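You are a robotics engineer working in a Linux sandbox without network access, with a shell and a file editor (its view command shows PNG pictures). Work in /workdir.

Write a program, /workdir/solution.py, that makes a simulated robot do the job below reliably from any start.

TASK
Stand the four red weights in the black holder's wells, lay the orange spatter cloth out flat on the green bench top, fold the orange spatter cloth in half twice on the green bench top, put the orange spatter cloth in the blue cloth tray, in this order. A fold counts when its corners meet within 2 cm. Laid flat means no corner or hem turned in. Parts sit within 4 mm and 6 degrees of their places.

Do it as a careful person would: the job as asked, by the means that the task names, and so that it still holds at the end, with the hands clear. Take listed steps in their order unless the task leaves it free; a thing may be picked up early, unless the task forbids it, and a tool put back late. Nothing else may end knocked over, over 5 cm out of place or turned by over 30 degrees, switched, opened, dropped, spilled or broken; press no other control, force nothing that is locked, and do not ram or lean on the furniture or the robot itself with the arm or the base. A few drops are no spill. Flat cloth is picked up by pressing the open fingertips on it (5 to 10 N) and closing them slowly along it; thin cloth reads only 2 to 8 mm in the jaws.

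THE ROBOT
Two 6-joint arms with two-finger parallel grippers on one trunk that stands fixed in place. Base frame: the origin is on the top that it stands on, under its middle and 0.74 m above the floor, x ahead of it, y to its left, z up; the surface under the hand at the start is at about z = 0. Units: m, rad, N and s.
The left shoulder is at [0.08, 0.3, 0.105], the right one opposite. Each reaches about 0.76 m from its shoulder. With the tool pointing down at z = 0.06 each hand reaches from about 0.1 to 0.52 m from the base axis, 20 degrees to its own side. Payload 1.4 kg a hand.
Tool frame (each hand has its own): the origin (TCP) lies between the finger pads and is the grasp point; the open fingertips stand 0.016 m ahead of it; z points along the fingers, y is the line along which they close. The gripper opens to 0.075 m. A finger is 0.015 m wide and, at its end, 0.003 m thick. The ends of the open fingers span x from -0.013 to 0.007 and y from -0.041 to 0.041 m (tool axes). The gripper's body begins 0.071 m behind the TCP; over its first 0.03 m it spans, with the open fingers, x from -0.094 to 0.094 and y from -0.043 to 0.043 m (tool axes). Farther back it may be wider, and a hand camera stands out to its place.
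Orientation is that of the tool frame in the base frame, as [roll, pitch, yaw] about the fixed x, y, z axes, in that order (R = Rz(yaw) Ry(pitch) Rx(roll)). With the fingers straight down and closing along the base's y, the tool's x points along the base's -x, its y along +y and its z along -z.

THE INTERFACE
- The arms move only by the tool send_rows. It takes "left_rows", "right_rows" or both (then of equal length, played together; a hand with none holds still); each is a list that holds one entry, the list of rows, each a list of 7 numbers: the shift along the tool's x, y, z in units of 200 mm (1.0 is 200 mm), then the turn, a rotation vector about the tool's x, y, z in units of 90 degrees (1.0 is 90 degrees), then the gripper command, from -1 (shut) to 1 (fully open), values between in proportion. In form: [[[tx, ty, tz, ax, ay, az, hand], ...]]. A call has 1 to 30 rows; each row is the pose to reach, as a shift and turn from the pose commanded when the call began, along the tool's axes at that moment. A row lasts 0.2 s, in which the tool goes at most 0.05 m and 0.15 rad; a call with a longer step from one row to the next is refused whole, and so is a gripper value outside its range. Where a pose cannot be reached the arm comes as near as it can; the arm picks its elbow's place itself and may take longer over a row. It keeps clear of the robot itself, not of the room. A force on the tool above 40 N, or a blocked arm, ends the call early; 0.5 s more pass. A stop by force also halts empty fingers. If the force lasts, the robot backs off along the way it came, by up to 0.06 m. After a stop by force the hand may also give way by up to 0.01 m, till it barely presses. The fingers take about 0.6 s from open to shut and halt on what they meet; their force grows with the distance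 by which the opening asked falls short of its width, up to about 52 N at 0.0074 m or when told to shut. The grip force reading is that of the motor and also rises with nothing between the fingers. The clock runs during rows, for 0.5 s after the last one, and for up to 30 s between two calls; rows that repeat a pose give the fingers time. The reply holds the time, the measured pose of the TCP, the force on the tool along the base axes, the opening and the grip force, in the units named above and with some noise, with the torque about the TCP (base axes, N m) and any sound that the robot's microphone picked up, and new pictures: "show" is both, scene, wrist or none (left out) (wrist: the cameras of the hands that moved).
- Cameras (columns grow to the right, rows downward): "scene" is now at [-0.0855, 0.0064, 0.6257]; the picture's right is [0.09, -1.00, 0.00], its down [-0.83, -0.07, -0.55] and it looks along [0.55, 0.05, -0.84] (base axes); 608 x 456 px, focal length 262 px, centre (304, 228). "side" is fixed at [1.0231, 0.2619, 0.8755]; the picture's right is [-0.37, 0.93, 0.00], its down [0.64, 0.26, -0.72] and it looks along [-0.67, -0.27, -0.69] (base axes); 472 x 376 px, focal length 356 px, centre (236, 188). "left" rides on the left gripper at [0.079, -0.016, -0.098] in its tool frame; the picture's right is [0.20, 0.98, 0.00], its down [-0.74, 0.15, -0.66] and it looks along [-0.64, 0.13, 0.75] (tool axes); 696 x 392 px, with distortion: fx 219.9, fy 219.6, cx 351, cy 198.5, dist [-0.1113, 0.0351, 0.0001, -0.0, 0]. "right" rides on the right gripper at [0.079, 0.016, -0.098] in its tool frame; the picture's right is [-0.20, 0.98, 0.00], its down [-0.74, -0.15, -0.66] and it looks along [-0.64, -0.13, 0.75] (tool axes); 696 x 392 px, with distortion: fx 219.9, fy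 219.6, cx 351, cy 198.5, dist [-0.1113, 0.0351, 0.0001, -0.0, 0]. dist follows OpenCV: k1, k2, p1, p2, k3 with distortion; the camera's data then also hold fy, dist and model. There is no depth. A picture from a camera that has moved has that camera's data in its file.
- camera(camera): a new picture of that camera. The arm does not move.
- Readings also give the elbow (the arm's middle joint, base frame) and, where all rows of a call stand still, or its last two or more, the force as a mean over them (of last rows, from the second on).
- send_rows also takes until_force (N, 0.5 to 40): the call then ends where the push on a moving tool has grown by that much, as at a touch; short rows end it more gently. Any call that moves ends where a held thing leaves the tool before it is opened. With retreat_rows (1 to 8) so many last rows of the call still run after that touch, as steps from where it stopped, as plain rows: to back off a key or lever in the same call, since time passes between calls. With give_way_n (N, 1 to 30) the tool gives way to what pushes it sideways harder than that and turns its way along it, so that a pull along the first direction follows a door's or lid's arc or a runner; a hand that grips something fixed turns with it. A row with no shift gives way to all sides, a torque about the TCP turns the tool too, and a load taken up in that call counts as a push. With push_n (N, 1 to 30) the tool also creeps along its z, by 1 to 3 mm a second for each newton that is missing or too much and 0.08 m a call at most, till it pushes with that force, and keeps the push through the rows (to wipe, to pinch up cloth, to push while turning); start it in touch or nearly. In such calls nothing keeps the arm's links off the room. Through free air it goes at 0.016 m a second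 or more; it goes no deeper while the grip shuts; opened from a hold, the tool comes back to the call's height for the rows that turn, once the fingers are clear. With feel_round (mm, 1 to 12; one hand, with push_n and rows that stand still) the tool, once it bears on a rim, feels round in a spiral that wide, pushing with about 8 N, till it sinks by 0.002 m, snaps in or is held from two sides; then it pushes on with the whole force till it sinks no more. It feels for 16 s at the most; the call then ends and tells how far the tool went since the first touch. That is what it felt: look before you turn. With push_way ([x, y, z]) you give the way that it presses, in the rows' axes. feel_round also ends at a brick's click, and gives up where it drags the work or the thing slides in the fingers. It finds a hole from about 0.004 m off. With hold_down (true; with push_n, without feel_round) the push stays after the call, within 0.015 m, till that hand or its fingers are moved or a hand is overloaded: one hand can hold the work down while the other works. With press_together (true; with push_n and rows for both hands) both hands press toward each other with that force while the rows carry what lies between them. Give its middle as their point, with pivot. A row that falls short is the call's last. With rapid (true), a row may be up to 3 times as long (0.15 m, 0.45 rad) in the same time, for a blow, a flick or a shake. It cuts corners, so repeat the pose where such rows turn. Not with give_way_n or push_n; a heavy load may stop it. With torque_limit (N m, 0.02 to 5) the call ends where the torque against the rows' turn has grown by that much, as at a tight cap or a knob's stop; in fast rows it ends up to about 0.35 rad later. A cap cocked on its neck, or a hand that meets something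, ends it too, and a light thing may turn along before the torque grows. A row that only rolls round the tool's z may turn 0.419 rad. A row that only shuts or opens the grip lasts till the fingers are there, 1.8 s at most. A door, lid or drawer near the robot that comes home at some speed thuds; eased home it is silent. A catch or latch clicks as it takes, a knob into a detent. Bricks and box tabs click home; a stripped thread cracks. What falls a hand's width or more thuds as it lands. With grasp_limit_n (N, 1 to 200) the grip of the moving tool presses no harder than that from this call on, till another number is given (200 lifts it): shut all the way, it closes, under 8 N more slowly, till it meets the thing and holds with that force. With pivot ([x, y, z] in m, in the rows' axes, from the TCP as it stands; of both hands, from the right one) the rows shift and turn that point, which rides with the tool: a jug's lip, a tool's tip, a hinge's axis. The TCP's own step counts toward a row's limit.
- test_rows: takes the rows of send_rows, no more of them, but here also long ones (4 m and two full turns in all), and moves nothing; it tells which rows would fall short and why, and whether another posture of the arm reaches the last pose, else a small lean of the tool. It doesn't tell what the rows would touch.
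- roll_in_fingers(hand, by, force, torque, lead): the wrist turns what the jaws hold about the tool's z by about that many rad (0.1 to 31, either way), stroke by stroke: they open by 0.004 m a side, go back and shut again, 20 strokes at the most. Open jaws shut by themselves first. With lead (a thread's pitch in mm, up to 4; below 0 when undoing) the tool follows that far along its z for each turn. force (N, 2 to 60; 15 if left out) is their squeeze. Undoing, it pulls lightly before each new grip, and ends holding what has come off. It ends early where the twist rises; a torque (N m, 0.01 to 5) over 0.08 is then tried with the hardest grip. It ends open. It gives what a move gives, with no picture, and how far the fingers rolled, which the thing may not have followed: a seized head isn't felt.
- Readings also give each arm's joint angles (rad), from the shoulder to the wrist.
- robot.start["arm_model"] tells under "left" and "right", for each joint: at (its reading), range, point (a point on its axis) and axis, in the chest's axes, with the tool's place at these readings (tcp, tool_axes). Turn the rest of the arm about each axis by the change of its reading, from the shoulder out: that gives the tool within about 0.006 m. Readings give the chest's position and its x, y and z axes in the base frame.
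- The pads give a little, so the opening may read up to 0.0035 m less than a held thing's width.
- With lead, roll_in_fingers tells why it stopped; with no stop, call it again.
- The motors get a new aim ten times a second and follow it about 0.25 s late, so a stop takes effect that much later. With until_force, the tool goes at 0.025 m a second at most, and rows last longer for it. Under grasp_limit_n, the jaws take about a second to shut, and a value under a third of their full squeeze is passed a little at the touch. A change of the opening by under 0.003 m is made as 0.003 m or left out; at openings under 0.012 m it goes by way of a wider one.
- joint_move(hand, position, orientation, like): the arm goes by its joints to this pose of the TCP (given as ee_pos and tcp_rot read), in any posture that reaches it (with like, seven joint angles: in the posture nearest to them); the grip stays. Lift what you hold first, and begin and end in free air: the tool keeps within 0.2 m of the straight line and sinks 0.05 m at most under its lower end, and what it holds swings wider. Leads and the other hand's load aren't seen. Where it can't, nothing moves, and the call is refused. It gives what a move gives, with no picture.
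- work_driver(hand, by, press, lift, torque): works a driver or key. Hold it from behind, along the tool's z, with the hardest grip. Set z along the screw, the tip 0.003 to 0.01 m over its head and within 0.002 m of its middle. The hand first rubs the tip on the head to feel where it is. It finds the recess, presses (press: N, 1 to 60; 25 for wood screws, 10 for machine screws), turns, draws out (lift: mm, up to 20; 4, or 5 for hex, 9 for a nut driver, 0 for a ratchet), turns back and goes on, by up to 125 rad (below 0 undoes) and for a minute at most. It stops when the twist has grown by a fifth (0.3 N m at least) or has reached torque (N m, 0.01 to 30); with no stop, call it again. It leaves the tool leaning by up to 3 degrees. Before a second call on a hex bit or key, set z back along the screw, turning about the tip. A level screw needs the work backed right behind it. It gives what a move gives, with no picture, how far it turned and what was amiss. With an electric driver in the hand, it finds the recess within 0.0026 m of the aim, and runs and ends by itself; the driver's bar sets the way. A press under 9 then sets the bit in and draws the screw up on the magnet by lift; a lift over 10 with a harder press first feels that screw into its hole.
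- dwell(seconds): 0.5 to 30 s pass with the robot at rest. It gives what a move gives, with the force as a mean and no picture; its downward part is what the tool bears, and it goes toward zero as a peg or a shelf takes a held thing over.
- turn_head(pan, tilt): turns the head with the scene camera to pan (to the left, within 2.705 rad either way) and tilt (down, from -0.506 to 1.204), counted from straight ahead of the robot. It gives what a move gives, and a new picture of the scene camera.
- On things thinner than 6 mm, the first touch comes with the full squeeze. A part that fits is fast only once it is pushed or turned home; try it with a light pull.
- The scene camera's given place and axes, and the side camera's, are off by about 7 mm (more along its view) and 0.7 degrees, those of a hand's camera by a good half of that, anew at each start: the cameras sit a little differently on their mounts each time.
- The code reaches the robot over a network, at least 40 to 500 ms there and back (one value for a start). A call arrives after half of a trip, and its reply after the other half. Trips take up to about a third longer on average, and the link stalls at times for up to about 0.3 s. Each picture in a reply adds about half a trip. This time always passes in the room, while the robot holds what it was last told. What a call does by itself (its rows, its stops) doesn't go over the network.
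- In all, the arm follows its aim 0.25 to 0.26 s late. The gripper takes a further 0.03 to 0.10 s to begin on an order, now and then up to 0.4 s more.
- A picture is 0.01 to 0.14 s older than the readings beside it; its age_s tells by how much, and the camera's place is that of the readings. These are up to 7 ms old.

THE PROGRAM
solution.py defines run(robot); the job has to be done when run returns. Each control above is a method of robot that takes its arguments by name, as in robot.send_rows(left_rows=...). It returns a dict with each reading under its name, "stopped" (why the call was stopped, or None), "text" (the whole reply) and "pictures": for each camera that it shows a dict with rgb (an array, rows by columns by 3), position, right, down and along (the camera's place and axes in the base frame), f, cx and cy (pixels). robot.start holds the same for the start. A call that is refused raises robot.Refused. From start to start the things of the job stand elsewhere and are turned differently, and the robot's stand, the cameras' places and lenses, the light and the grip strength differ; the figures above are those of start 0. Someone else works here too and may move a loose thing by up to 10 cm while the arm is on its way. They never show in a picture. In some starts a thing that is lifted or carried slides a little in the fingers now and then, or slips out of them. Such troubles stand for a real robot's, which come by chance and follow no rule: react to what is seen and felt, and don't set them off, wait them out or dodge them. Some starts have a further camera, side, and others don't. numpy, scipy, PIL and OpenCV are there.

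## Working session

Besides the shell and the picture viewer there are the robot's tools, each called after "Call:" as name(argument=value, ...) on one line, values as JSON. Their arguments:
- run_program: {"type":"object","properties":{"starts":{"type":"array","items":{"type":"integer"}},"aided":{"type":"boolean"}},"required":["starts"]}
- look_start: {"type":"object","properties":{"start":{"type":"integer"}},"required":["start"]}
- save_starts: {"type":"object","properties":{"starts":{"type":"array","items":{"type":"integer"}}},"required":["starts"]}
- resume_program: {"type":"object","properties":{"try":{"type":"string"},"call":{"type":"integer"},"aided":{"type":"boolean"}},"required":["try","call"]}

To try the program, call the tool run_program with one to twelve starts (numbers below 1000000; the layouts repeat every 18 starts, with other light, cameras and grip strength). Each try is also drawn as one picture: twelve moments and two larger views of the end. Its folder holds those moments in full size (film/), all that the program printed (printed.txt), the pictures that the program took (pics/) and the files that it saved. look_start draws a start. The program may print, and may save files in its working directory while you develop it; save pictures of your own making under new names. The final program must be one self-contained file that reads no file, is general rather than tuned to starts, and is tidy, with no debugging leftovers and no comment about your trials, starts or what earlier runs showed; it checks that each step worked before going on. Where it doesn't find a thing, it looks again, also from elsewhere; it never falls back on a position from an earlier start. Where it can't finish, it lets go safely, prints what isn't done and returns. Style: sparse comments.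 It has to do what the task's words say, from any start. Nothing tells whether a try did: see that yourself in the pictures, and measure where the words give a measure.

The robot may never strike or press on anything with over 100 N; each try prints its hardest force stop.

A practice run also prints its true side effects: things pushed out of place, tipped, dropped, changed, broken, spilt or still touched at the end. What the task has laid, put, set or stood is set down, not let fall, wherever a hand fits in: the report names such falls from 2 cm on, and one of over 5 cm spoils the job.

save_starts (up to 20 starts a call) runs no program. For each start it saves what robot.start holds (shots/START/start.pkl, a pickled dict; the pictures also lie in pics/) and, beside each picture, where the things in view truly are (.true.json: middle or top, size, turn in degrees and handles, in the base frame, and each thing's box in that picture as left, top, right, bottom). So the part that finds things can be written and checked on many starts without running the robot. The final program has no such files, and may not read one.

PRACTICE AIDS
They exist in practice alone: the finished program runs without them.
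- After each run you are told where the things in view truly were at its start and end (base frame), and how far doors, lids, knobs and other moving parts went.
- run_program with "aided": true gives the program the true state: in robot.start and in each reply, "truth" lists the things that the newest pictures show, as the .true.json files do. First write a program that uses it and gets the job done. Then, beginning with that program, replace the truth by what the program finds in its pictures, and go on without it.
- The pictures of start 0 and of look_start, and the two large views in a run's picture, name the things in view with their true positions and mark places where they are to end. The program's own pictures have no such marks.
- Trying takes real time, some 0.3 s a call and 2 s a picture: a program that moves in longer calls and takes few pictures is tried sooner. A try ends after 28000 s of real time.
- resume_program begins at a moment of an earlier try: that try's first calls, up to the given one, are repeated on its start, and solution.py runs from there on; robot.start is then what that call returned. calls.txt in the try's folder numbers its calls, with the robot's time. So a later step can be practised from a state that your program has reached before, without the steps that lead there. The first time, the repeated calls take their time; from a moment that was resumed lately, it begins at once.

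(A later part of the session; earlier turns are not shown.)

```bash
cd /workdir; wc -l src/*.py; cat src/1_core.py src/3_setup.py
```

```text
  356 src/1_core.py
  256 src/2_vision.py
   78 src/2_vision_cloth.py
  160 src/3_setup.py
  284 src/4_weights.py
  184 src/5_hands.py
  389 src/6_cloth.py
   22 src/7_main.py
 1729 total
"""Stands the weights in the holder, then spreads the cloth, folds it twice and lays it in the tray."""
import itertools
from collections import namedtuple
from contextlib import suppress

import cv2
import numpy as np
from scipy.ndimage import map_coordinates
from scipy.optimize import least_squares
from scipy.spatial.transform import Rotation

UP = np.array([0., 0., 1.])
TIP = .016
OPEN = .075


class Unfinished(Exception):
    pass


class Stopped(Exception):
    pass


# ---------------------------------------------------------------- geometry

def turn(vector):
    return cv2.Rodrigues(np.asarray(vector, float))[0]


def turn_of(R):
    return Rotation.from_matrix(R).as_rotvec()


def norm(v):
    return np.linalg.norm(v, axis=-1)


def unit(v):
    return v / np.maximum(norm(v), 1e-12)[..., None]


def bearing(v):
    return np.arctan2(v[1], v[0])


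def towards(angle):
    return np.array([np.cos(angle), np.sin(angle)])


def across(v):
    return np.stack([-v[..., 1], v[..., 0]], -1)


def wrap(angle):
    return (angle + np.pi) % (2 * np.pi) - np.pi


def nearest_side(yaw, angle):
    """Of the four bearings of a square's sides, the one nearest to an angle."""
    return angle + wrap(4 * (yaw - angle)) / 4


def at(xy, z):
    return np.array([xy[0], xy[1], z])


def tool(heading, lean=0., roll=0.):
    """Fingers down, leaning towards the heading and closing across it, then rolled about themselves."""
    return turn(UP * heading) @ turn([0, -lean, 0]) @ np.diag([-1., 1., -1.]) @ turn(-UP * roll)


def square(centre, yaw, size):
    """Corners of a rectangle, anticlockwise from the near right one."""
    return centre[:2] + np.array([[-1, -1], [1, -1], [1, 1], [-1, 1]]) * np.divide(size, 2) @ turn(UP * yaw)[:2, :2].T


def outside(pose, size, points):
    """How far points lie outside a square."""
    return np.abs((points - pose[:2]) @ turn(UP * pose[2])[:2, :2]).max(-1) - size / 2


def gap_to_path(points, a, b):
    share = np.clip((points - a) @ (b - a) / max((b - a) @ (b - a), 1e-9), 0, 1)
    return norm(points - a - share[:, None] * (b - a)).min(initial=1.)


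# ---------------------------------------------------------------- arms

Step = namedtuple('Step', 'p R jaw press rows pace', defaults=(None, None, None, None, 1, .04))


class Arm:
    """Kinematics of one arm, with the calibrated difference between its readings and the truth."""
    JOINTS = [0, 1, 3, 4, 5, 6]
    STIFFNESS = np.array([80., 80., 80., 20., 10., 10.])
    SAG = np.array([0., -.002, .002, -.002, 0., 0.])
    LAG, LAG_PER_REACH = np.array([.005, .004, .015, .017, .009, .01]), np.array([0., .04, 0., 0., 0., 0.])

    def __init__(self, name, start):
        model, chest = start['arm_model'][name], np.array(start['chest position'])
        self.name, self.side = name, 1 if name == 'left' else -1
        self.home = np.array(model['at'])[self.JOINTS]
        self.low, self.high = np.array(model['range'])[self.JOINTS].T
        self.low[2] = .42
        self.points = np.array(model['point'])[self.JOINTS] + chest
        self.axes = unit(np.array(model['axis'])[self.JOINTS])
        self.tcp = np.array(model['tcp']) + chest
        self.tcp_axes = Rotation.from_matrix(np.array(model['tool_axes']).T).as_matrix()
        self.base = self.points[0, :2]
        self.home_jacobian = self.chain(self.posture(at(self.base + [.34, 0], .1)))[2][:3]
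        self.error = np.zeros(9)
        self.way = np.zeros(6)
        self.jaw, self.press = OPEN, 0.
        self.obstacles = []
        self.read(start)
        self.rebase()
        camera = start['pictures'][name]
        p, R = self.reading
        self.lens_turn = Rotation.from_matrix(np.array([camera[k] for k in ('right', 'down', 'along')]) @ R).as_matrix()
        self.lens_place = R.T @ (camera['position'] - p)

    def posture(self, p):
        return np.array([bearing(p[:2] - self.base) * self.axes[0, 2], .4, 1.45, 1.2, 1.57, 0.])

    def links(self, q):
        R, t, points, axes = np.eye(3), np.zeros(3), [], []
        for axis, point, angle in zip(self.axes, self.points, q - self.home):
            points.append(R @ point + t)
            axes.append(R @ axis)
            Q = turn(axis * angle)
            t, R = t + R @ (point - Q @ point), R @ Q
        return np.array(points), np.array(axes), R @ self.tcp + t, R @ self.tcp_axes

    def chain(self, q):
        points, axes, p, R = self.links(q)
        return p, R, np.vstack([np.cross(axes, p - points).T, axes.T])

    def true(self, q, error=None):
        error = self.error if error is None else error
        p, R, J = self.chain(q + error[:6])
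        return p + error[6:9] - self.home_jacobian @ error[:6], R, J

    def solve(self, p, R, q=None, margin=.07, model=None):
        """Joint readings that put the tool at a pose, or as near as they can, and the miss."""
        q = self.posture(p) if q is None else q
        low, high = self.low + margin, self.high - margin
        for _ in range(25):
            now, axes, J = (model or self.true)(q)
            miss = np.r_[p - now, .1 * turn_of(R @ axes.T)]
            if norm(miss) < 5e-5:
                break
            J[3:] *= .1
            for _ in range(3):
                change = J.T @ np.linalg.solve(J @ J.T + 2e-5 * np.eye(6), miss)
                blocked = ((q <= low) & (change < 0)) | ((q >= high) & (change > 0))
                if not blocked.any():
                    break
                J[:, blocked] = 0
            q = np.clip(q + change / max(1., 2 * np.abs(change).max()), low, high)
            if norm(change) < 1e-4:
                break
        return q, norm(miss)

    def has_room(self, p, R):
        """Whether the wrist and the camera keep off the head's pole, the arm's base and the things on the bench."""
        lens, wrist = p + R @ self.lens_place, p - .1 * R[:, 2]
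        if min(norm(lens[:2]), norm((p - .185 * R[:, 2])[:2])) < .085:
            return False
        if any(lens[2] < height + .03 and outside(pose, size, lens[:2]) < .02 for pose, size, height in self.obstacles):
            return False
        return p[2] > .2 or norm(lens[:2] - self.base) > .1 and norm(wrist[:2] - self.base) > .115

    def reaches(self, p, R):
        return self.has_room(p, R) and self.solve(p, R)[1] < 5e-4

    def heading(self, p):
        return bearing(p[:2] - self.base)

    def read(self, reply):
        self.reading = (np.array(reply[self.name + '_ee_pos']),
                        Rotation.from_euler('xyz', reply[self.name + '_tcp_rot']).as_matrix())
        angles = np.array(reply[self.name + '_joint angles'])[self.JOINTS]
        self.q = self.solve(*self.reading, angles, -.1, self.chain)[0]
        self.width = reply[self.name + '_width']
        self.force = np.array(reply.get(self.name + '_mean force', reply[self.name + '_contact_force']))

    def rebase(self):
        """After a stop the commanded pose is only roughly known, until the arm is anchored again."""
        self.aim, self.goal_q, self.press, self.adrift = self.reading, self.q, 0., True

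    @property
    def pose(self):
        return self.true(self.q)[:2]

    @property
    def goal(self):
        return self.true(self.goal_q)[:2]

    def command(self, p, R, press):
        """The pose to ask for, so that the soft joints come to rest at p, R and press down."""
        q = self.solve(p, R, self.goal_q, .03)[0]
        self.way = np.clip(self.way + (q - self.goal_q) / .003, -1, 1)
        self.goal_q, self.press = q, press
        bend = -press * self.chain(q)[2][2] / self.STIFFNESS
        lag = self.LAG + self.LAG_PER_REACH * norm(p[:2] - self.base)
        return self.chain(np.clip(q + self.SAG + lag * self.way + bend, self.low, self.high))[:2]


class Rig:
    """Both arms and the cameras; moves are given in true base coordinates."""

    def __init__(self, robot):
        self.robot = robot
        self.left, self.right = self.arms = [Arm(name, robot.start) for name in ('left', 'right')]
        self.scene_error = np.zeros(6)
        self.views = {}

    def call(self, name, **arguments):
        try:
            reply = getattr(self.robot, name)(**arguments)
        except self.robot.Refused as refusal:
            raise Stopped(str(refusal))
        for arm in self.arms:
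            if arm.name + '_ee_pos' in reply:
                arm.read(reply)
        self.views = {arm: View(reply['pictures'][arm.name], arm) for arm in self.arms
                      if arm.name in reply.get('pictures', {})}
        return reply

    def look(self, arm=None):
        picture = self.call('camera', camera=arm.name if arm else 'scene')['pictures']
        return self.views[arm] if arm else View(picture['scene']).corrected(self.scene_error)

    def anchor(self, arm, p, R):
        """A move by the joints, after which the commanded pose is known again."""
        q = arm.solve(p, R)[0]
        aim = arm.chain(q)[:2]
        self.call('joint_move', hand=arm.name, position=aim[0].tolist(),
                  orientation=Rotation.from_matrix(aim[1]).as_euler('xyz').tolist(),
                  like=np.insert(q, 2, 0.).tolist())
        arm.aim, arm.goal_q, arm.press, arm.adrift = aim, q, 0., False

    def move(self, plans, look=False, rest=1, rapid=False):
        """Plays one list of steps for each arm, together."""
        tracks = {arm: [] for arm in plans}
        for steps in zip(*plans.values()):
            legs, count = [], 1
            for arm, step in zip(plans, steps):
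                p, R = arm.goal
                shift = np.zeros(3) if step.p is None else step.p - p
                twist = np.zeros(3) if step.R is None else turn_of(step.R @ R.T)
                legs.append((arm, step, p, R, shift, twist, arm.jaw, arm.press))
                count = max(count, step.rows, int(np.ceil(max(norm(shift) / step.pace, norm(twist) / (.36 if rapid else .12)))))
            for arm, step, p, R, shift, twist, jaw, press in legs:
                arm.jaw = jaw if step.jaw is None else step.jaw
                end = press if step.press is None else step.press
                for share in np.arange(1, count + 1) / count:
                    pose = arm.command(p + share * shift, turn(share * twist) @ R, press + share * (end - press))
                    tracks[arm].append((*pose, jaw + share * (arm.jaw - jaw) if step.rows > 1 else arm.jaw))
        self.play(tracks, look, rest, rapid)

    def go(self, arm, *steps, **options):
        self.move({arm: steps}, **options)
        return self.views.get(arm)

    def play(self, tracks, look, rest, rapid):
        rows, last = [], [arm.aim for arm in tracks]
        for row in zip(*tracks.values()):
            twists = [turn_of(new[1] @ old[1].T) for old, new in zip(last, row)]
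            parts = int(max(max(norm(new[0] - old[0]) / .049, norm(twist) / .148)
                            for old, new, twist in zip(last, row, twists)) / (3 if rapid else 1)) + 1
            rows += [[(old[0] + share * (new[0] - old[0]), turn(share * twist) @ old[1], new[2])
                      for old, new, twist in zip(last, row, twists)] for share in np.arange(1, parts + 1) / parts]
            last = row
        rows += rows[-1:] * rest
        while rows:
            count = 1
            while count < min(30, len(rows)) and all(
                    norm(turn_of(arm.aim[1].T @ row[1])) < 2.9 for arm, row in zip(tracks, rows[count])):
                count += 1
            batch, rows, arguments = rows[:count], rows[count:], {'rapid': True} if rapid else {}
            for i, arm in enumerate(tracks):
                p, R = arm.aim
                arguments[arm.name + '_rows'] = [[
                    [*(R.T @ (row[i][0] - p) / .2).tolist(), *(turn_of(R.T @ row[i][1]) / (np.pi / 2)).tolist(),
                     float(np.clip(2 * row[i][2] / OPEN - 1, -1, 1))] for row in batch]]
            self.send(tracks, show='wrist' if look and not rows else 'none', **arguments)
            for i, arm in enumerate(tracks):
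                arm.aim = batch[-1][i][:2]

    def send(self, arms, **arguments):
        try:
            reply = self.call('send_rows', **arguments)
            reason = reply['stopped'] or next((key for key in reply if 'out of reach' in key), None)
            if reason:
                raise Stopped(reason)
        except Stopped:
            for arm in arms:
                arm.rebase()
            raise

    def grip(self, arms, jaws, force):
        """Works the fingers alone; a new force makes shut fingers squeeze afresh."""
        rows = [[[0.] * 6 + [float(2 * jaw / OPEN - 1)] for jaw in jaws]]
        for arm in arms:
            arm.jaw = jaws[-1]
        self.send(arms, show='none', grasp_limit_n=force, **{arm.name + '_rows': rows for arm in arms})

    def other(self, arm):
        return self.right if arm is self.left else self.left

    def route(self, arm, p, R, height=.13):
        """Steps that rise, swing round the arm's base at a safe height and come down to a pose."""
        now, axes = arm.goal
        steps = []
        for share in (0, .25, .5, .75, 1):
            heading = arm.heading(now) + share * wrap(arm.heading(p) - arm.heading(now))
            reach = norm(now[:2] - arm.base) * (1 - share) + norm(p[:2] - arm.base) * share
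            point = at(arm.base + reach * towards(heading), max(height, now[2] + share * (p[2] - now[2])))
            ends = [turn(UP * (heading - arm.heading(x))) @ Q for x, Q in ((now, axes), (p, R))]
            rolls = [arm.solve(x, Q)[0][5] for x, Q in ((now, axes), (p, R))]
            spin = -arm.axes[5] @ arm.tcp_axes[:, 2] * (rolls[0] - rolls[1])
            twist = turn_of(ends[1] @ turn(-UP * spin) @ ends[0].T)
            Q = turn(share * twist) @ ends[0] @ turn(UP * spin * share)
            for lean in np.arange(0, .8, .1):
                leant = turn(lean * at(-across(towards(heading)), 0)) @ Q
                if arm.reaches(point, leant):
                    Q = leant
                    break
            steps.append(Step(point, Q, press=0.))
        return steps + [Step(p, R)]

    def park(self, *arms, heading=1.45):
        """Takes the hands out to the sides, clear of the bench and of the scene camera's view."""
        poses = {arm: (at(arm.base + .28 * towards(heading * arm.side), .14), tool(heading * arm.side, .2)) for arm in arms}
        for group in [arms] + [[arm] for arm in arms] * 2:
            group = [arm for arm in group if norm(arm.goal[0] - poses[arm][0]) > .01]
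            try:
                self.move({arm: self.route(arm, *poses[arm]) for arm in group}, rest=0)
            except Stopped:
                self.rise(*group, let_go=False)
        for arm in arms * 2:
            if arm.adrift:
                with suppress(Stopped):
                    self.anchor(arm, *poses[arm])
        if any(arm.adrift for arm in arms):
            raise Stopped('an arm cannot get clear')

    def rise(self, *arms, let_go=True):
        """Gets up off the bench after a mishap, slantwise if straight up is barred."""
        for x, y in (0, 0), (.05, 0), (0, .05), (-.05, 0):
            with suppress(Stopped):
                return self.move({arm: [Step(jaw=max(arm.jaw, .045) if let_go else None, press=0., rows=4),
                                        Step(at(arm.goal[0] + [x, y * arm.side, 0], max(arm.goal[0][2], .1)), pace=.025)]
                                  for arm in arms})


# ---------------------------------------------------------------- calibration and survey

FINGERTIPS = np.array([[.0065, -.0395, TIP], [.0065, .0395, TIP]])


class Bench:
    """Where the holder and the tray stand, and the calibration that rests on them."""

    def __init__(self, rig):
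        self.rig = rig
        self.view = self.holder = self.tray = self.edge = self.holder_arm = self.tray_arm = None

    def calibrate(self):
        rig = self.rig
        for arm in rig.arms:
            p = arm.pose[0]
            rig.anchor(arm, at(p, .14), tool(arm.heading(p), .2))
        for heading, tilt in ((1.45, 1.), (1.1, .9), (1.7, 1.1)):
            rig.park(*rig.arms, heading=heading)
            view = View(rig.call('turn_head', pan=0., tilt=tilt)['pictures']['scene'])
            if self.calibrate_scene(view) and self.calibrate_lenses() and self.calibrate_arms():
                return
        raise Unfinished('the holder and the tray could not be measured')

    def calibrate_scene(self, view):
        rough = find_box(view, HOLDER), find_box(view, TRAY)
        if rough[0] is None or rough[1] is None:
            return False

        def sights(x):
            seen = view.corrected(x[:6])
            boxes = [(HOLDER, x[6:9]), (TRAY, x[9:])] + [(PLATE, at(arm.base - .001, 0)) for arm in self.rig.arms]
            return [(seen, box_outline(box, pose, view.place)) for box, pose in boxes]

        spread = np.r_[[.012] * 3, .007, .007, .012, [.03, .03, .1] * 2]
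        x, counts = fit_outlines(sights, np.r_[np.zeros(6), rough[0], rough[1]], spread, (8, 4, 2))
        self.rig.scene_error, self.holder, self.tray = x[:6], x[6:9], x[9:]
        self.view = view.corrected(x[:6])
        self.holder_arm, self.tray_arm = sorted(self.rig.arms, key=lambda arm: norm(arm.base - self.holder[:2]))
        self.edge = self.far_edge(self.view)
        return min(counts[:2]) >= 25

    @staticmethod
    def far_edge(view):
        chart = Chart(view, 0., .002, (.3, -.25), (.85, .25))
        green = cv2.morphologyEx((chart['green'] > .5).astype(np.uint8), cv2.MORPH_OPEN, np.ones((7, 7)))
        return chart.low[0] + chart.cell * np.percentile((green * np.arange(green.shape[1])).max(1), 60)

    def plain_views(self, arm):
        """Poses in which both fingertips stand out against the bench or the tray, the best first."""
        chart = Chart(self.view)
        headings, reaches = (x.ravel() for x in np.meshgrid(np.arange(-1.3, .55, .1) * -arm.side, np.arange(.2, .37, .02)))
        out = towards(headings).T
        spots = arm.base + reaches[:, None] * out
        room = np.min([sum(chart.room(chart[colour] > .5, spots + .03 * out + side * across(out))
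                           for colour in ('green', 'blue')) for side in (-.06, .06)], 0)
        return [(at(spots[k], .075), tool(headings[k])) for k in np.argsort(-room)]

    def calibrate_lenses(self):
        rig = self.rig
        waiting = {arm: self.plain_views(arm) for arm in rig.arms}
        for k in (0, 4, 12):
            rig.move({arm: rig.route(arm, *poses[k]) for arm, poses in waiting.items()}, look=True)
            waiting = {arm: poses for arm, poses in waiting.items() if not self.calibrate_lens(arm, rig.views[arm])}
            if not waiting:
                return True
        return False

    @staticmethod
    def calibrate_lens(arm, view):
        tips = view.hand[0] + FINGERTIPS @ view.hand[1].T
        pixels = [find_fingertip(view, expected) for expected in view.project(tips)]
        if pixels[0] is None or pixels[1] is None:
            return False
        fit = least_squares(lambda x: np.r_[(view.project(tips - x) - pixels).ravel(), 80 * x], np.zeros(3))
        if np.abs(fit.fun).max() > 2.5:
            return False
        arm.lens_place = arm.lens_place + view.hand[1].T @ fit.x
        return True

    def calibrate_arms(self):
        rig = self.rig
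        targets = {self.tray_arm: (TRAY, self.tray), self.holder_arm: (HOLDER, self.holder)}
        views = {arm: [] for arm in rig.arms}
        for back, aside, z, lean, swivel in ((.04, -.03, .12, .1, .7), (.03, 0, .1, 0., 0.), (.01, 0, .1, .45, 0.),
                                             (.04, .08, .12, .1, -.8)):
            plans = {}
            for arm, (_, pose) in targets.items():
                out = unit(pose[:2] - arm.base)
                reach = np.clip(norm(pose[:2] - arm.base) - back, .19, .33)
                p = at(arm.base + reach * out - arm.side * aside * across(out), z)
                R = tool(arm.heading(p), lean, -arm.side * swivel)
                plans[arm] = [Step(p, R)] if views[arm] else rig.route(arm, p, R)
            rig.move(plans, look=True, rest=2)
            for arm in rig.arms:
                views[arm].append(rig.views[arm])
        return all([self.calibrate_joints(arm, views[arm], *targets[arm]) for arm in rig.arms])

    @staticmethod
    def calibrate_joints(arm, views, box, pose):
        eyes = []
        for view in views:
            view.mount(arm)
            eyes.append(view.place)

        def sights(x):
            for view, eye in zip(views, eyes):
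                view.mount(arm, x[:9])
                yield view, box_outline(box, x[9:], eye)

        spread = np.r_[.012, .01, .01, .06, .04, .04, [.004] * 3, .0012, .0012, .004]
        x, counts = fit_outlines(sights, np.r_[np.zeros(9), pose], spread, (14, 8, 4, 2), search=40)
        if sorted(counts)[1] < 18:
            return False
        arm.error = x[:9]
        return True

    def survey(self):
        """A scene picture, in which the holder and the tray are found anew if they have moved."""
        view = self.view = self.rig.look()
        self.holder, self.tray = (self.follow(view, box, pose) for box, pose in self.boxes)
        return view

    @staticmethod
    def follow(view, box, pose):
        def fit(guess):
            return fit_outlines(lambda x: [(view, box_outline(box, x, view.place))], guess, np.array([.01, .01, .05]), (4, 2))

        x, count = fit(pose)
        if count[0] >= 40:
            return x if norm(x[:2] - pose[:2]) > .003 else pose
        rough = find_box(view, box)
        if rough is not None:
            x, again = fit(rough)
            if again[0] > max(25, count[0] + 10):
                return x
        return pose

    @property
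    def wells(self):
        return wells_of(self.holder)

    @property
    def boxes(self):
        return (HOLDER, self.holder), (TRAY, self.tray)

    @property
    def obstacles(self):
        return [(self.holder, HOLDER.top[0], .052), (self.tray, TRAY.top[0], TRAY.height)]

    def room(self, points):
        return min(outside(pose, size, points).min() for pose, size, _ in self.obstacles)

    def lane(self, margin, more_at_holder=0.):
        """The range of y between the holder and the tray, less a margin on each side as far as there is room."""
        spans = sorted(square(pose, pose[2], box.top + 2 * more_at_holder * (box is HOLDER))[:, 1].tolist() for box, pose in self.boxes)
        low, high = max(spans[0]), min(spans[1])
        return min(low + margin, (low + high) / 2), max(high - margin, (low + high) / 2)
```

```bash
cd /workdir; cat src/5_hands.py src/7_main.py
```

```text
# ---------------------------------------------------------------- handling cloth

PRESS = 10.


class Hands:
    """Pinching, carrying and letting go of cloth."""

    def __init__(self, rig):
        self.rig = rig
        self.roll = {}
        self.twist = {}  # a held corner: from the way in which the cloth leaves the fingers to the hand's heading

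    @staticmethod
    def holds(arm):
        return arm.jaw == 0 and arm.width > .0002

    @staticmethod
    def toe(R):
        """The lowest point of the fingers' ends, from the TCP."""
        return R @ [.001 - .006 * np.clip(R[2, 0] / .08, -1, 1), 0., TIP]

    def touching(self, point, R, height=0.):
        return at(point, height) - self.toe(R)

    def can_touch(self, arm, point, R):
        clear = min(norm(point), norm(point - arm.base)) > .155 and norm(point - self.rig.other(arm).base) > .19
        return clear and all(arm.reaches(self.touching(point, R, height), R) for height in (0., .04))

    def stance(self, arm, point, wanted, slack):
        """Cost and axes of a hand of about this heading, with both fingertips on the bench and some reach to spare."""
        options = []
        for heading in wanted + np.arange(-slack, slack + .01, .15):
            outward = np.cos(heading - arm.heading(point))
            if outward > -.4:
                options += [(abs(heading - wanted) + .6 * abs(lean) + .1 * (1 - outward) + .5 * (not spare), spare, heading,
                             lean * np.sign(outward)) for lean in np.arange(-.4, .75, .1) for spare in (0., .025)]
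        for cost, spare, heading, lean in sorted(options):
            R = tool(heading, lean)
            if self.can_touch(arm, point + spare * unit(point - arm.base), R) and self.can_touch(arm, point, R):
                return cost, R
        return np.inf, None

    def upright(self, arm, point, heading, least=-.6):
        """The least leaning axes with which the fingertips touch a point."""
        for lean in sorted(np.arange(least, .75, .1), key=abs):
            if self.can_touch(arm, point, tool(heading, lean)):
                return tool(heading, lean)
        raise Stopped('out of reach')

    @staticmethod
    def nearest_axes(arm, p, roll):
        """The tool's axes at p with the least lean and about this roll."""
        leans = np.arange(-.6, 1.9, .07)
        leans = leans[np.argsort(np.abs(leans - max(0., 3 * p[2] - .35) - .01))]
        for wanted in (roll, np.copysign(1.1, roll)):
            for lean in leans:
                R = tool(arm.heading(p), lean, wanted)
                if arm.reaches(p, R):
                    return R
        return tool(arm.heading(p), np.clip(3 * p[2] + .5, 0, 1.4), np.clip(roll, -1.4, 1.4))

    def hover(self, grips, height=.05):
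        """Brings the open hands over their grips, each a point and the tool's axes; gives their pictures."""
        self.rig.move({arm: self.rig.route(arm, self.touching(point, R, height), R)[:-1]
                       + [Step(self.touching(point, R, height), R, OPEN)] for arm, (point, R) in grips.items()}, look=True)
        return self.rig.views

    def press_on(self, grips, jaw, tries):
        """Sets the fingertips down, and again where the joints' friction has left them off their aim."""
        aims, waiting = dict(grips), list(grips)
        for attempt in range(tries):
            self.rig.move({arm: [Step(jaw=jaw), Step(self.touching(*aims[arm], .014), aims[arm][1], press=0., pace=.012),
                                 Step(self.touching(*aims[arm]), pace=.007), Step(press=2.)] for arm in waiting})
            for arm in list(waiting):
                p, R = arm.pose
                miss = grips[arm][0] - (p + self.toe(R))[:2]
                if abs(miss @ R[:2, 1]) < .0045 / tries and norm(miss) < .012 / tries or attempt == tries - 1:
                    waiting.remove(arm)
                else:
                    aims[arm] = aims[arm][0] + miss, aims[arm][1]
            if not waiting:
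                break
        self.rig.move({arm: [Step(press=PRESS, rows=2)] for arm in grips})
        return aims

    def pinch(self, grips, jaw, forces=(40., 45.), tries=2, widths=(.0003, .02)):
        """Gathers a ridge of cloth between the pressed fingertips; one of the wrong thickness is smoothed out again."""
        rig = self.rig
        aims = self.press_on(grips, jaw, tries)
        for jaws, force in [(np.arange(.016, jaw - .003, .007)[::-1], 200.)] + [([0., 0.], force) for force in forces]:
            try:
                rig.grip(grips, jaws, force)
            except Stopped:
                rig.move({arm: [Step(self.touching(*aim), aim[1], press=PRESS), Step(rows=3)] for arm, aim in aims.items()})
        if not all(widths[0] < arm.width < widths[1] for arm in grips):
            rig.grip(grips, [jaw / 2, jaw], 200.)
        rig.move({arm: [Step(press=0.), Step(self.touching(*aim, .025), pace=.012)] for arm, aim in aims.items()}, rest=0)
        for arm, (point, R) in grips.items():
            self.roll[arm] = wrap(bearing(-R[:, 0]) - arm.heading(point))
        self.confirm(grips)

    def confirm(self, arms):
        if not all(self.holds(arm) for arm in arms):
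            raise Stopped('the cloth is not in the fingers')

    def carry(self, *legs, pace=.035, rest=0, rapid=False):
        """Each leg gives each arm a place, and the bearing in which the cloth leaves its fingers there, or None."""
        plans = {arm: [] for arm in legs[0]}
        for goals in legs:
            starts = {arm: (steps[-1].p if steps else arm.goal[0], self.roll[arm]) for arm, steps in plans.items()}
            shares = np.linspace(0, 1, 2 + int(max(norm(goals[arm][0] - starts[arm][0]) for arm in goals) / .07))[1:]
            for arm, (goal, body) in goals.items():
                start, roll = starts[arm]
                if body is not None:
                    self.roll[arm] = np.clip(wrap(body + self.twist[arm] - arm.heading(goal)), -1.6, 1.6)
                path = [(start + share * (goal - start), roll + share * (self.roll[arm] - roll)) for share in shares]
                plans[arm] += [Step(p, self.nearest_axes(arm, p, roll), press=0., pace=pace) for p, roll in path]
        self.rig.move(plans, rest=rest, rapid=rapid)
        self.confirm(plans)

    def carry_both(self, path, y, span, behind=0., **options):
        """Takes two corners abreast along a path of x and z."""
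        self.carry(*({arm: (np.array([x, y + arm.side * span / 2, z]), -arm.side * (np.pi / 2 + behind))
                      for arm in self.rig.arms} for x, z in path), **options)

    def stretch(self, x, y, z):
        """Draws the hands apart until the cloth holds them back, but not so far as to skew it; gives their distance."""
        left, right = self.rig.arms
        span = np.clip(norm(left.pose[0] - right.pose[0]) - .03, .2, .45)
        self.carry_both([(x, z)], y, span)
        while span < .505:
            span = min(span + .03, .505)
            self.carry_both([(x, z)], y, span, pace=.012, rest=1)
            if span - norm(left.pose[0] - right.pose[0]) > .017:
                break
        return norm(left.pose[0] - right.pose[0])

    @staticmethod
    def least_lean(span):
        """Hands that are close together lean apart."""
        return .37 if span < .25 else -.5

    def abreast(self, centre, yaw, span, tilt, pace=.03):
        """Steps for two hands that hold a fold across the yaw, with their fingers tilted towards it."""
        steps, line, least = {}, -across(towards(yaw)), self.least_lean(span)
        changes = sorted(itertools.product(np.arange(-.8, .85, .1), np.arange(least, least + 1.05, .1)),
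                         key=lambda change: abs(change[0]) + 1.5 * abs(change[1]))
        for arm in self.rig.arms:
            p = np.array(centre) - at(arm.side * span / 2 * line, 0)
            options = [turn(at(line, 0) * (tilt + more)) @ tool(bearing(line * arm.side), lean) for more, lean in changes]
            steps[arm] = Step(p, next((R for R in options if arm.reaches(p, R)), options[0]), press=0., pace=pace)
        return steps

    def together(self, *steps, rest=0):
        self.rig.move({arm: [step[arm] for step in steps] for arm in self.rig.arms}, rest=rest)
        self.confirm(self.rig.arms)

    def let_go(self, *arms):
        self.rig.move({arm: [Step(jaw=.055, rows=4), Step(arm.goal[0] + .04 * UP - .04 * arm.goal[1][:, 2])] for arm in arms},
                      rest=0)

    def stroke(self, arm, path, spots, least_lean=-.6):
        """Fingertip poses that follow a spot of the cloth along its path; the first of the spots that is within reach."""
        for spot, swivel in itertools.product(spots, (0., .5, -.5, 1., -1., 1.5, -1.5)):
            points = np.array([pose[:2] + turn(UP * pose[2])[:2, :2] @ spot for pose in path])
            headings = path[:, 2] - path[:, 2].mean() + arm.heading(points.mean(0)) * min(1., np.ptp(path[:, 2])) + swivel
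            with suppress(Stopped):
                return [(point, self.upright(arm, point, heading, least_lean)) for point, heading in zip(points, headings)]
        return None

    def slide(self, strokes, jaw=0.):
        """Drags the cloth along the bench under the fingertips."""
        if not all(strokes.values()):
            raise Stopped('out of reach')
        plans = {}
        for arm, poses in strokes.items():
            plans[arm] = self.rig.route(arm, self.touching(*poses[0], .04), poses[0][1]) + [
                Step(jaw=jaw, rows=2), Step(self.touching(*poses[0]), pace=.01), Step(press=5., rows=2),
                *(Step(self.touching(*pose), pose[1], pace=.012) for pose in poses[1:]),
                Step(rows=2), Step(press=0.), Step(self.touching(*poses[-1], .04), pace=.02), Step(jaw=max(jaw, .02))]
        self.rig.move(plans, rest=0)


def run(robot):
    rig = Rig(robot)
    bench = Bench(rig)
    cloth = Cloth(rig, bench)
    left_to_do = ['stand the weights in the wells', 'spread the cloth, fold it twice and put it in the tray']
    try:
        bench.calibrate()
        weights = Weights(rig, bench)
        weights.stand_all()
        left_to_do.pop(0)
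        cloth.put_away()
        left_to_do = ['stand the weights in the wells again']
        weights.stand_all()
        print('Done.')
    except (Unfinished, Stopped) as problem:
        print(f'Stopped: {problem}. Not done: {"; ".join(left_to_do)}.')
        try:
            cloth.set_down()
        except Stopped as problem:
            print(f'The hands could not be parked: {problem}.')
```

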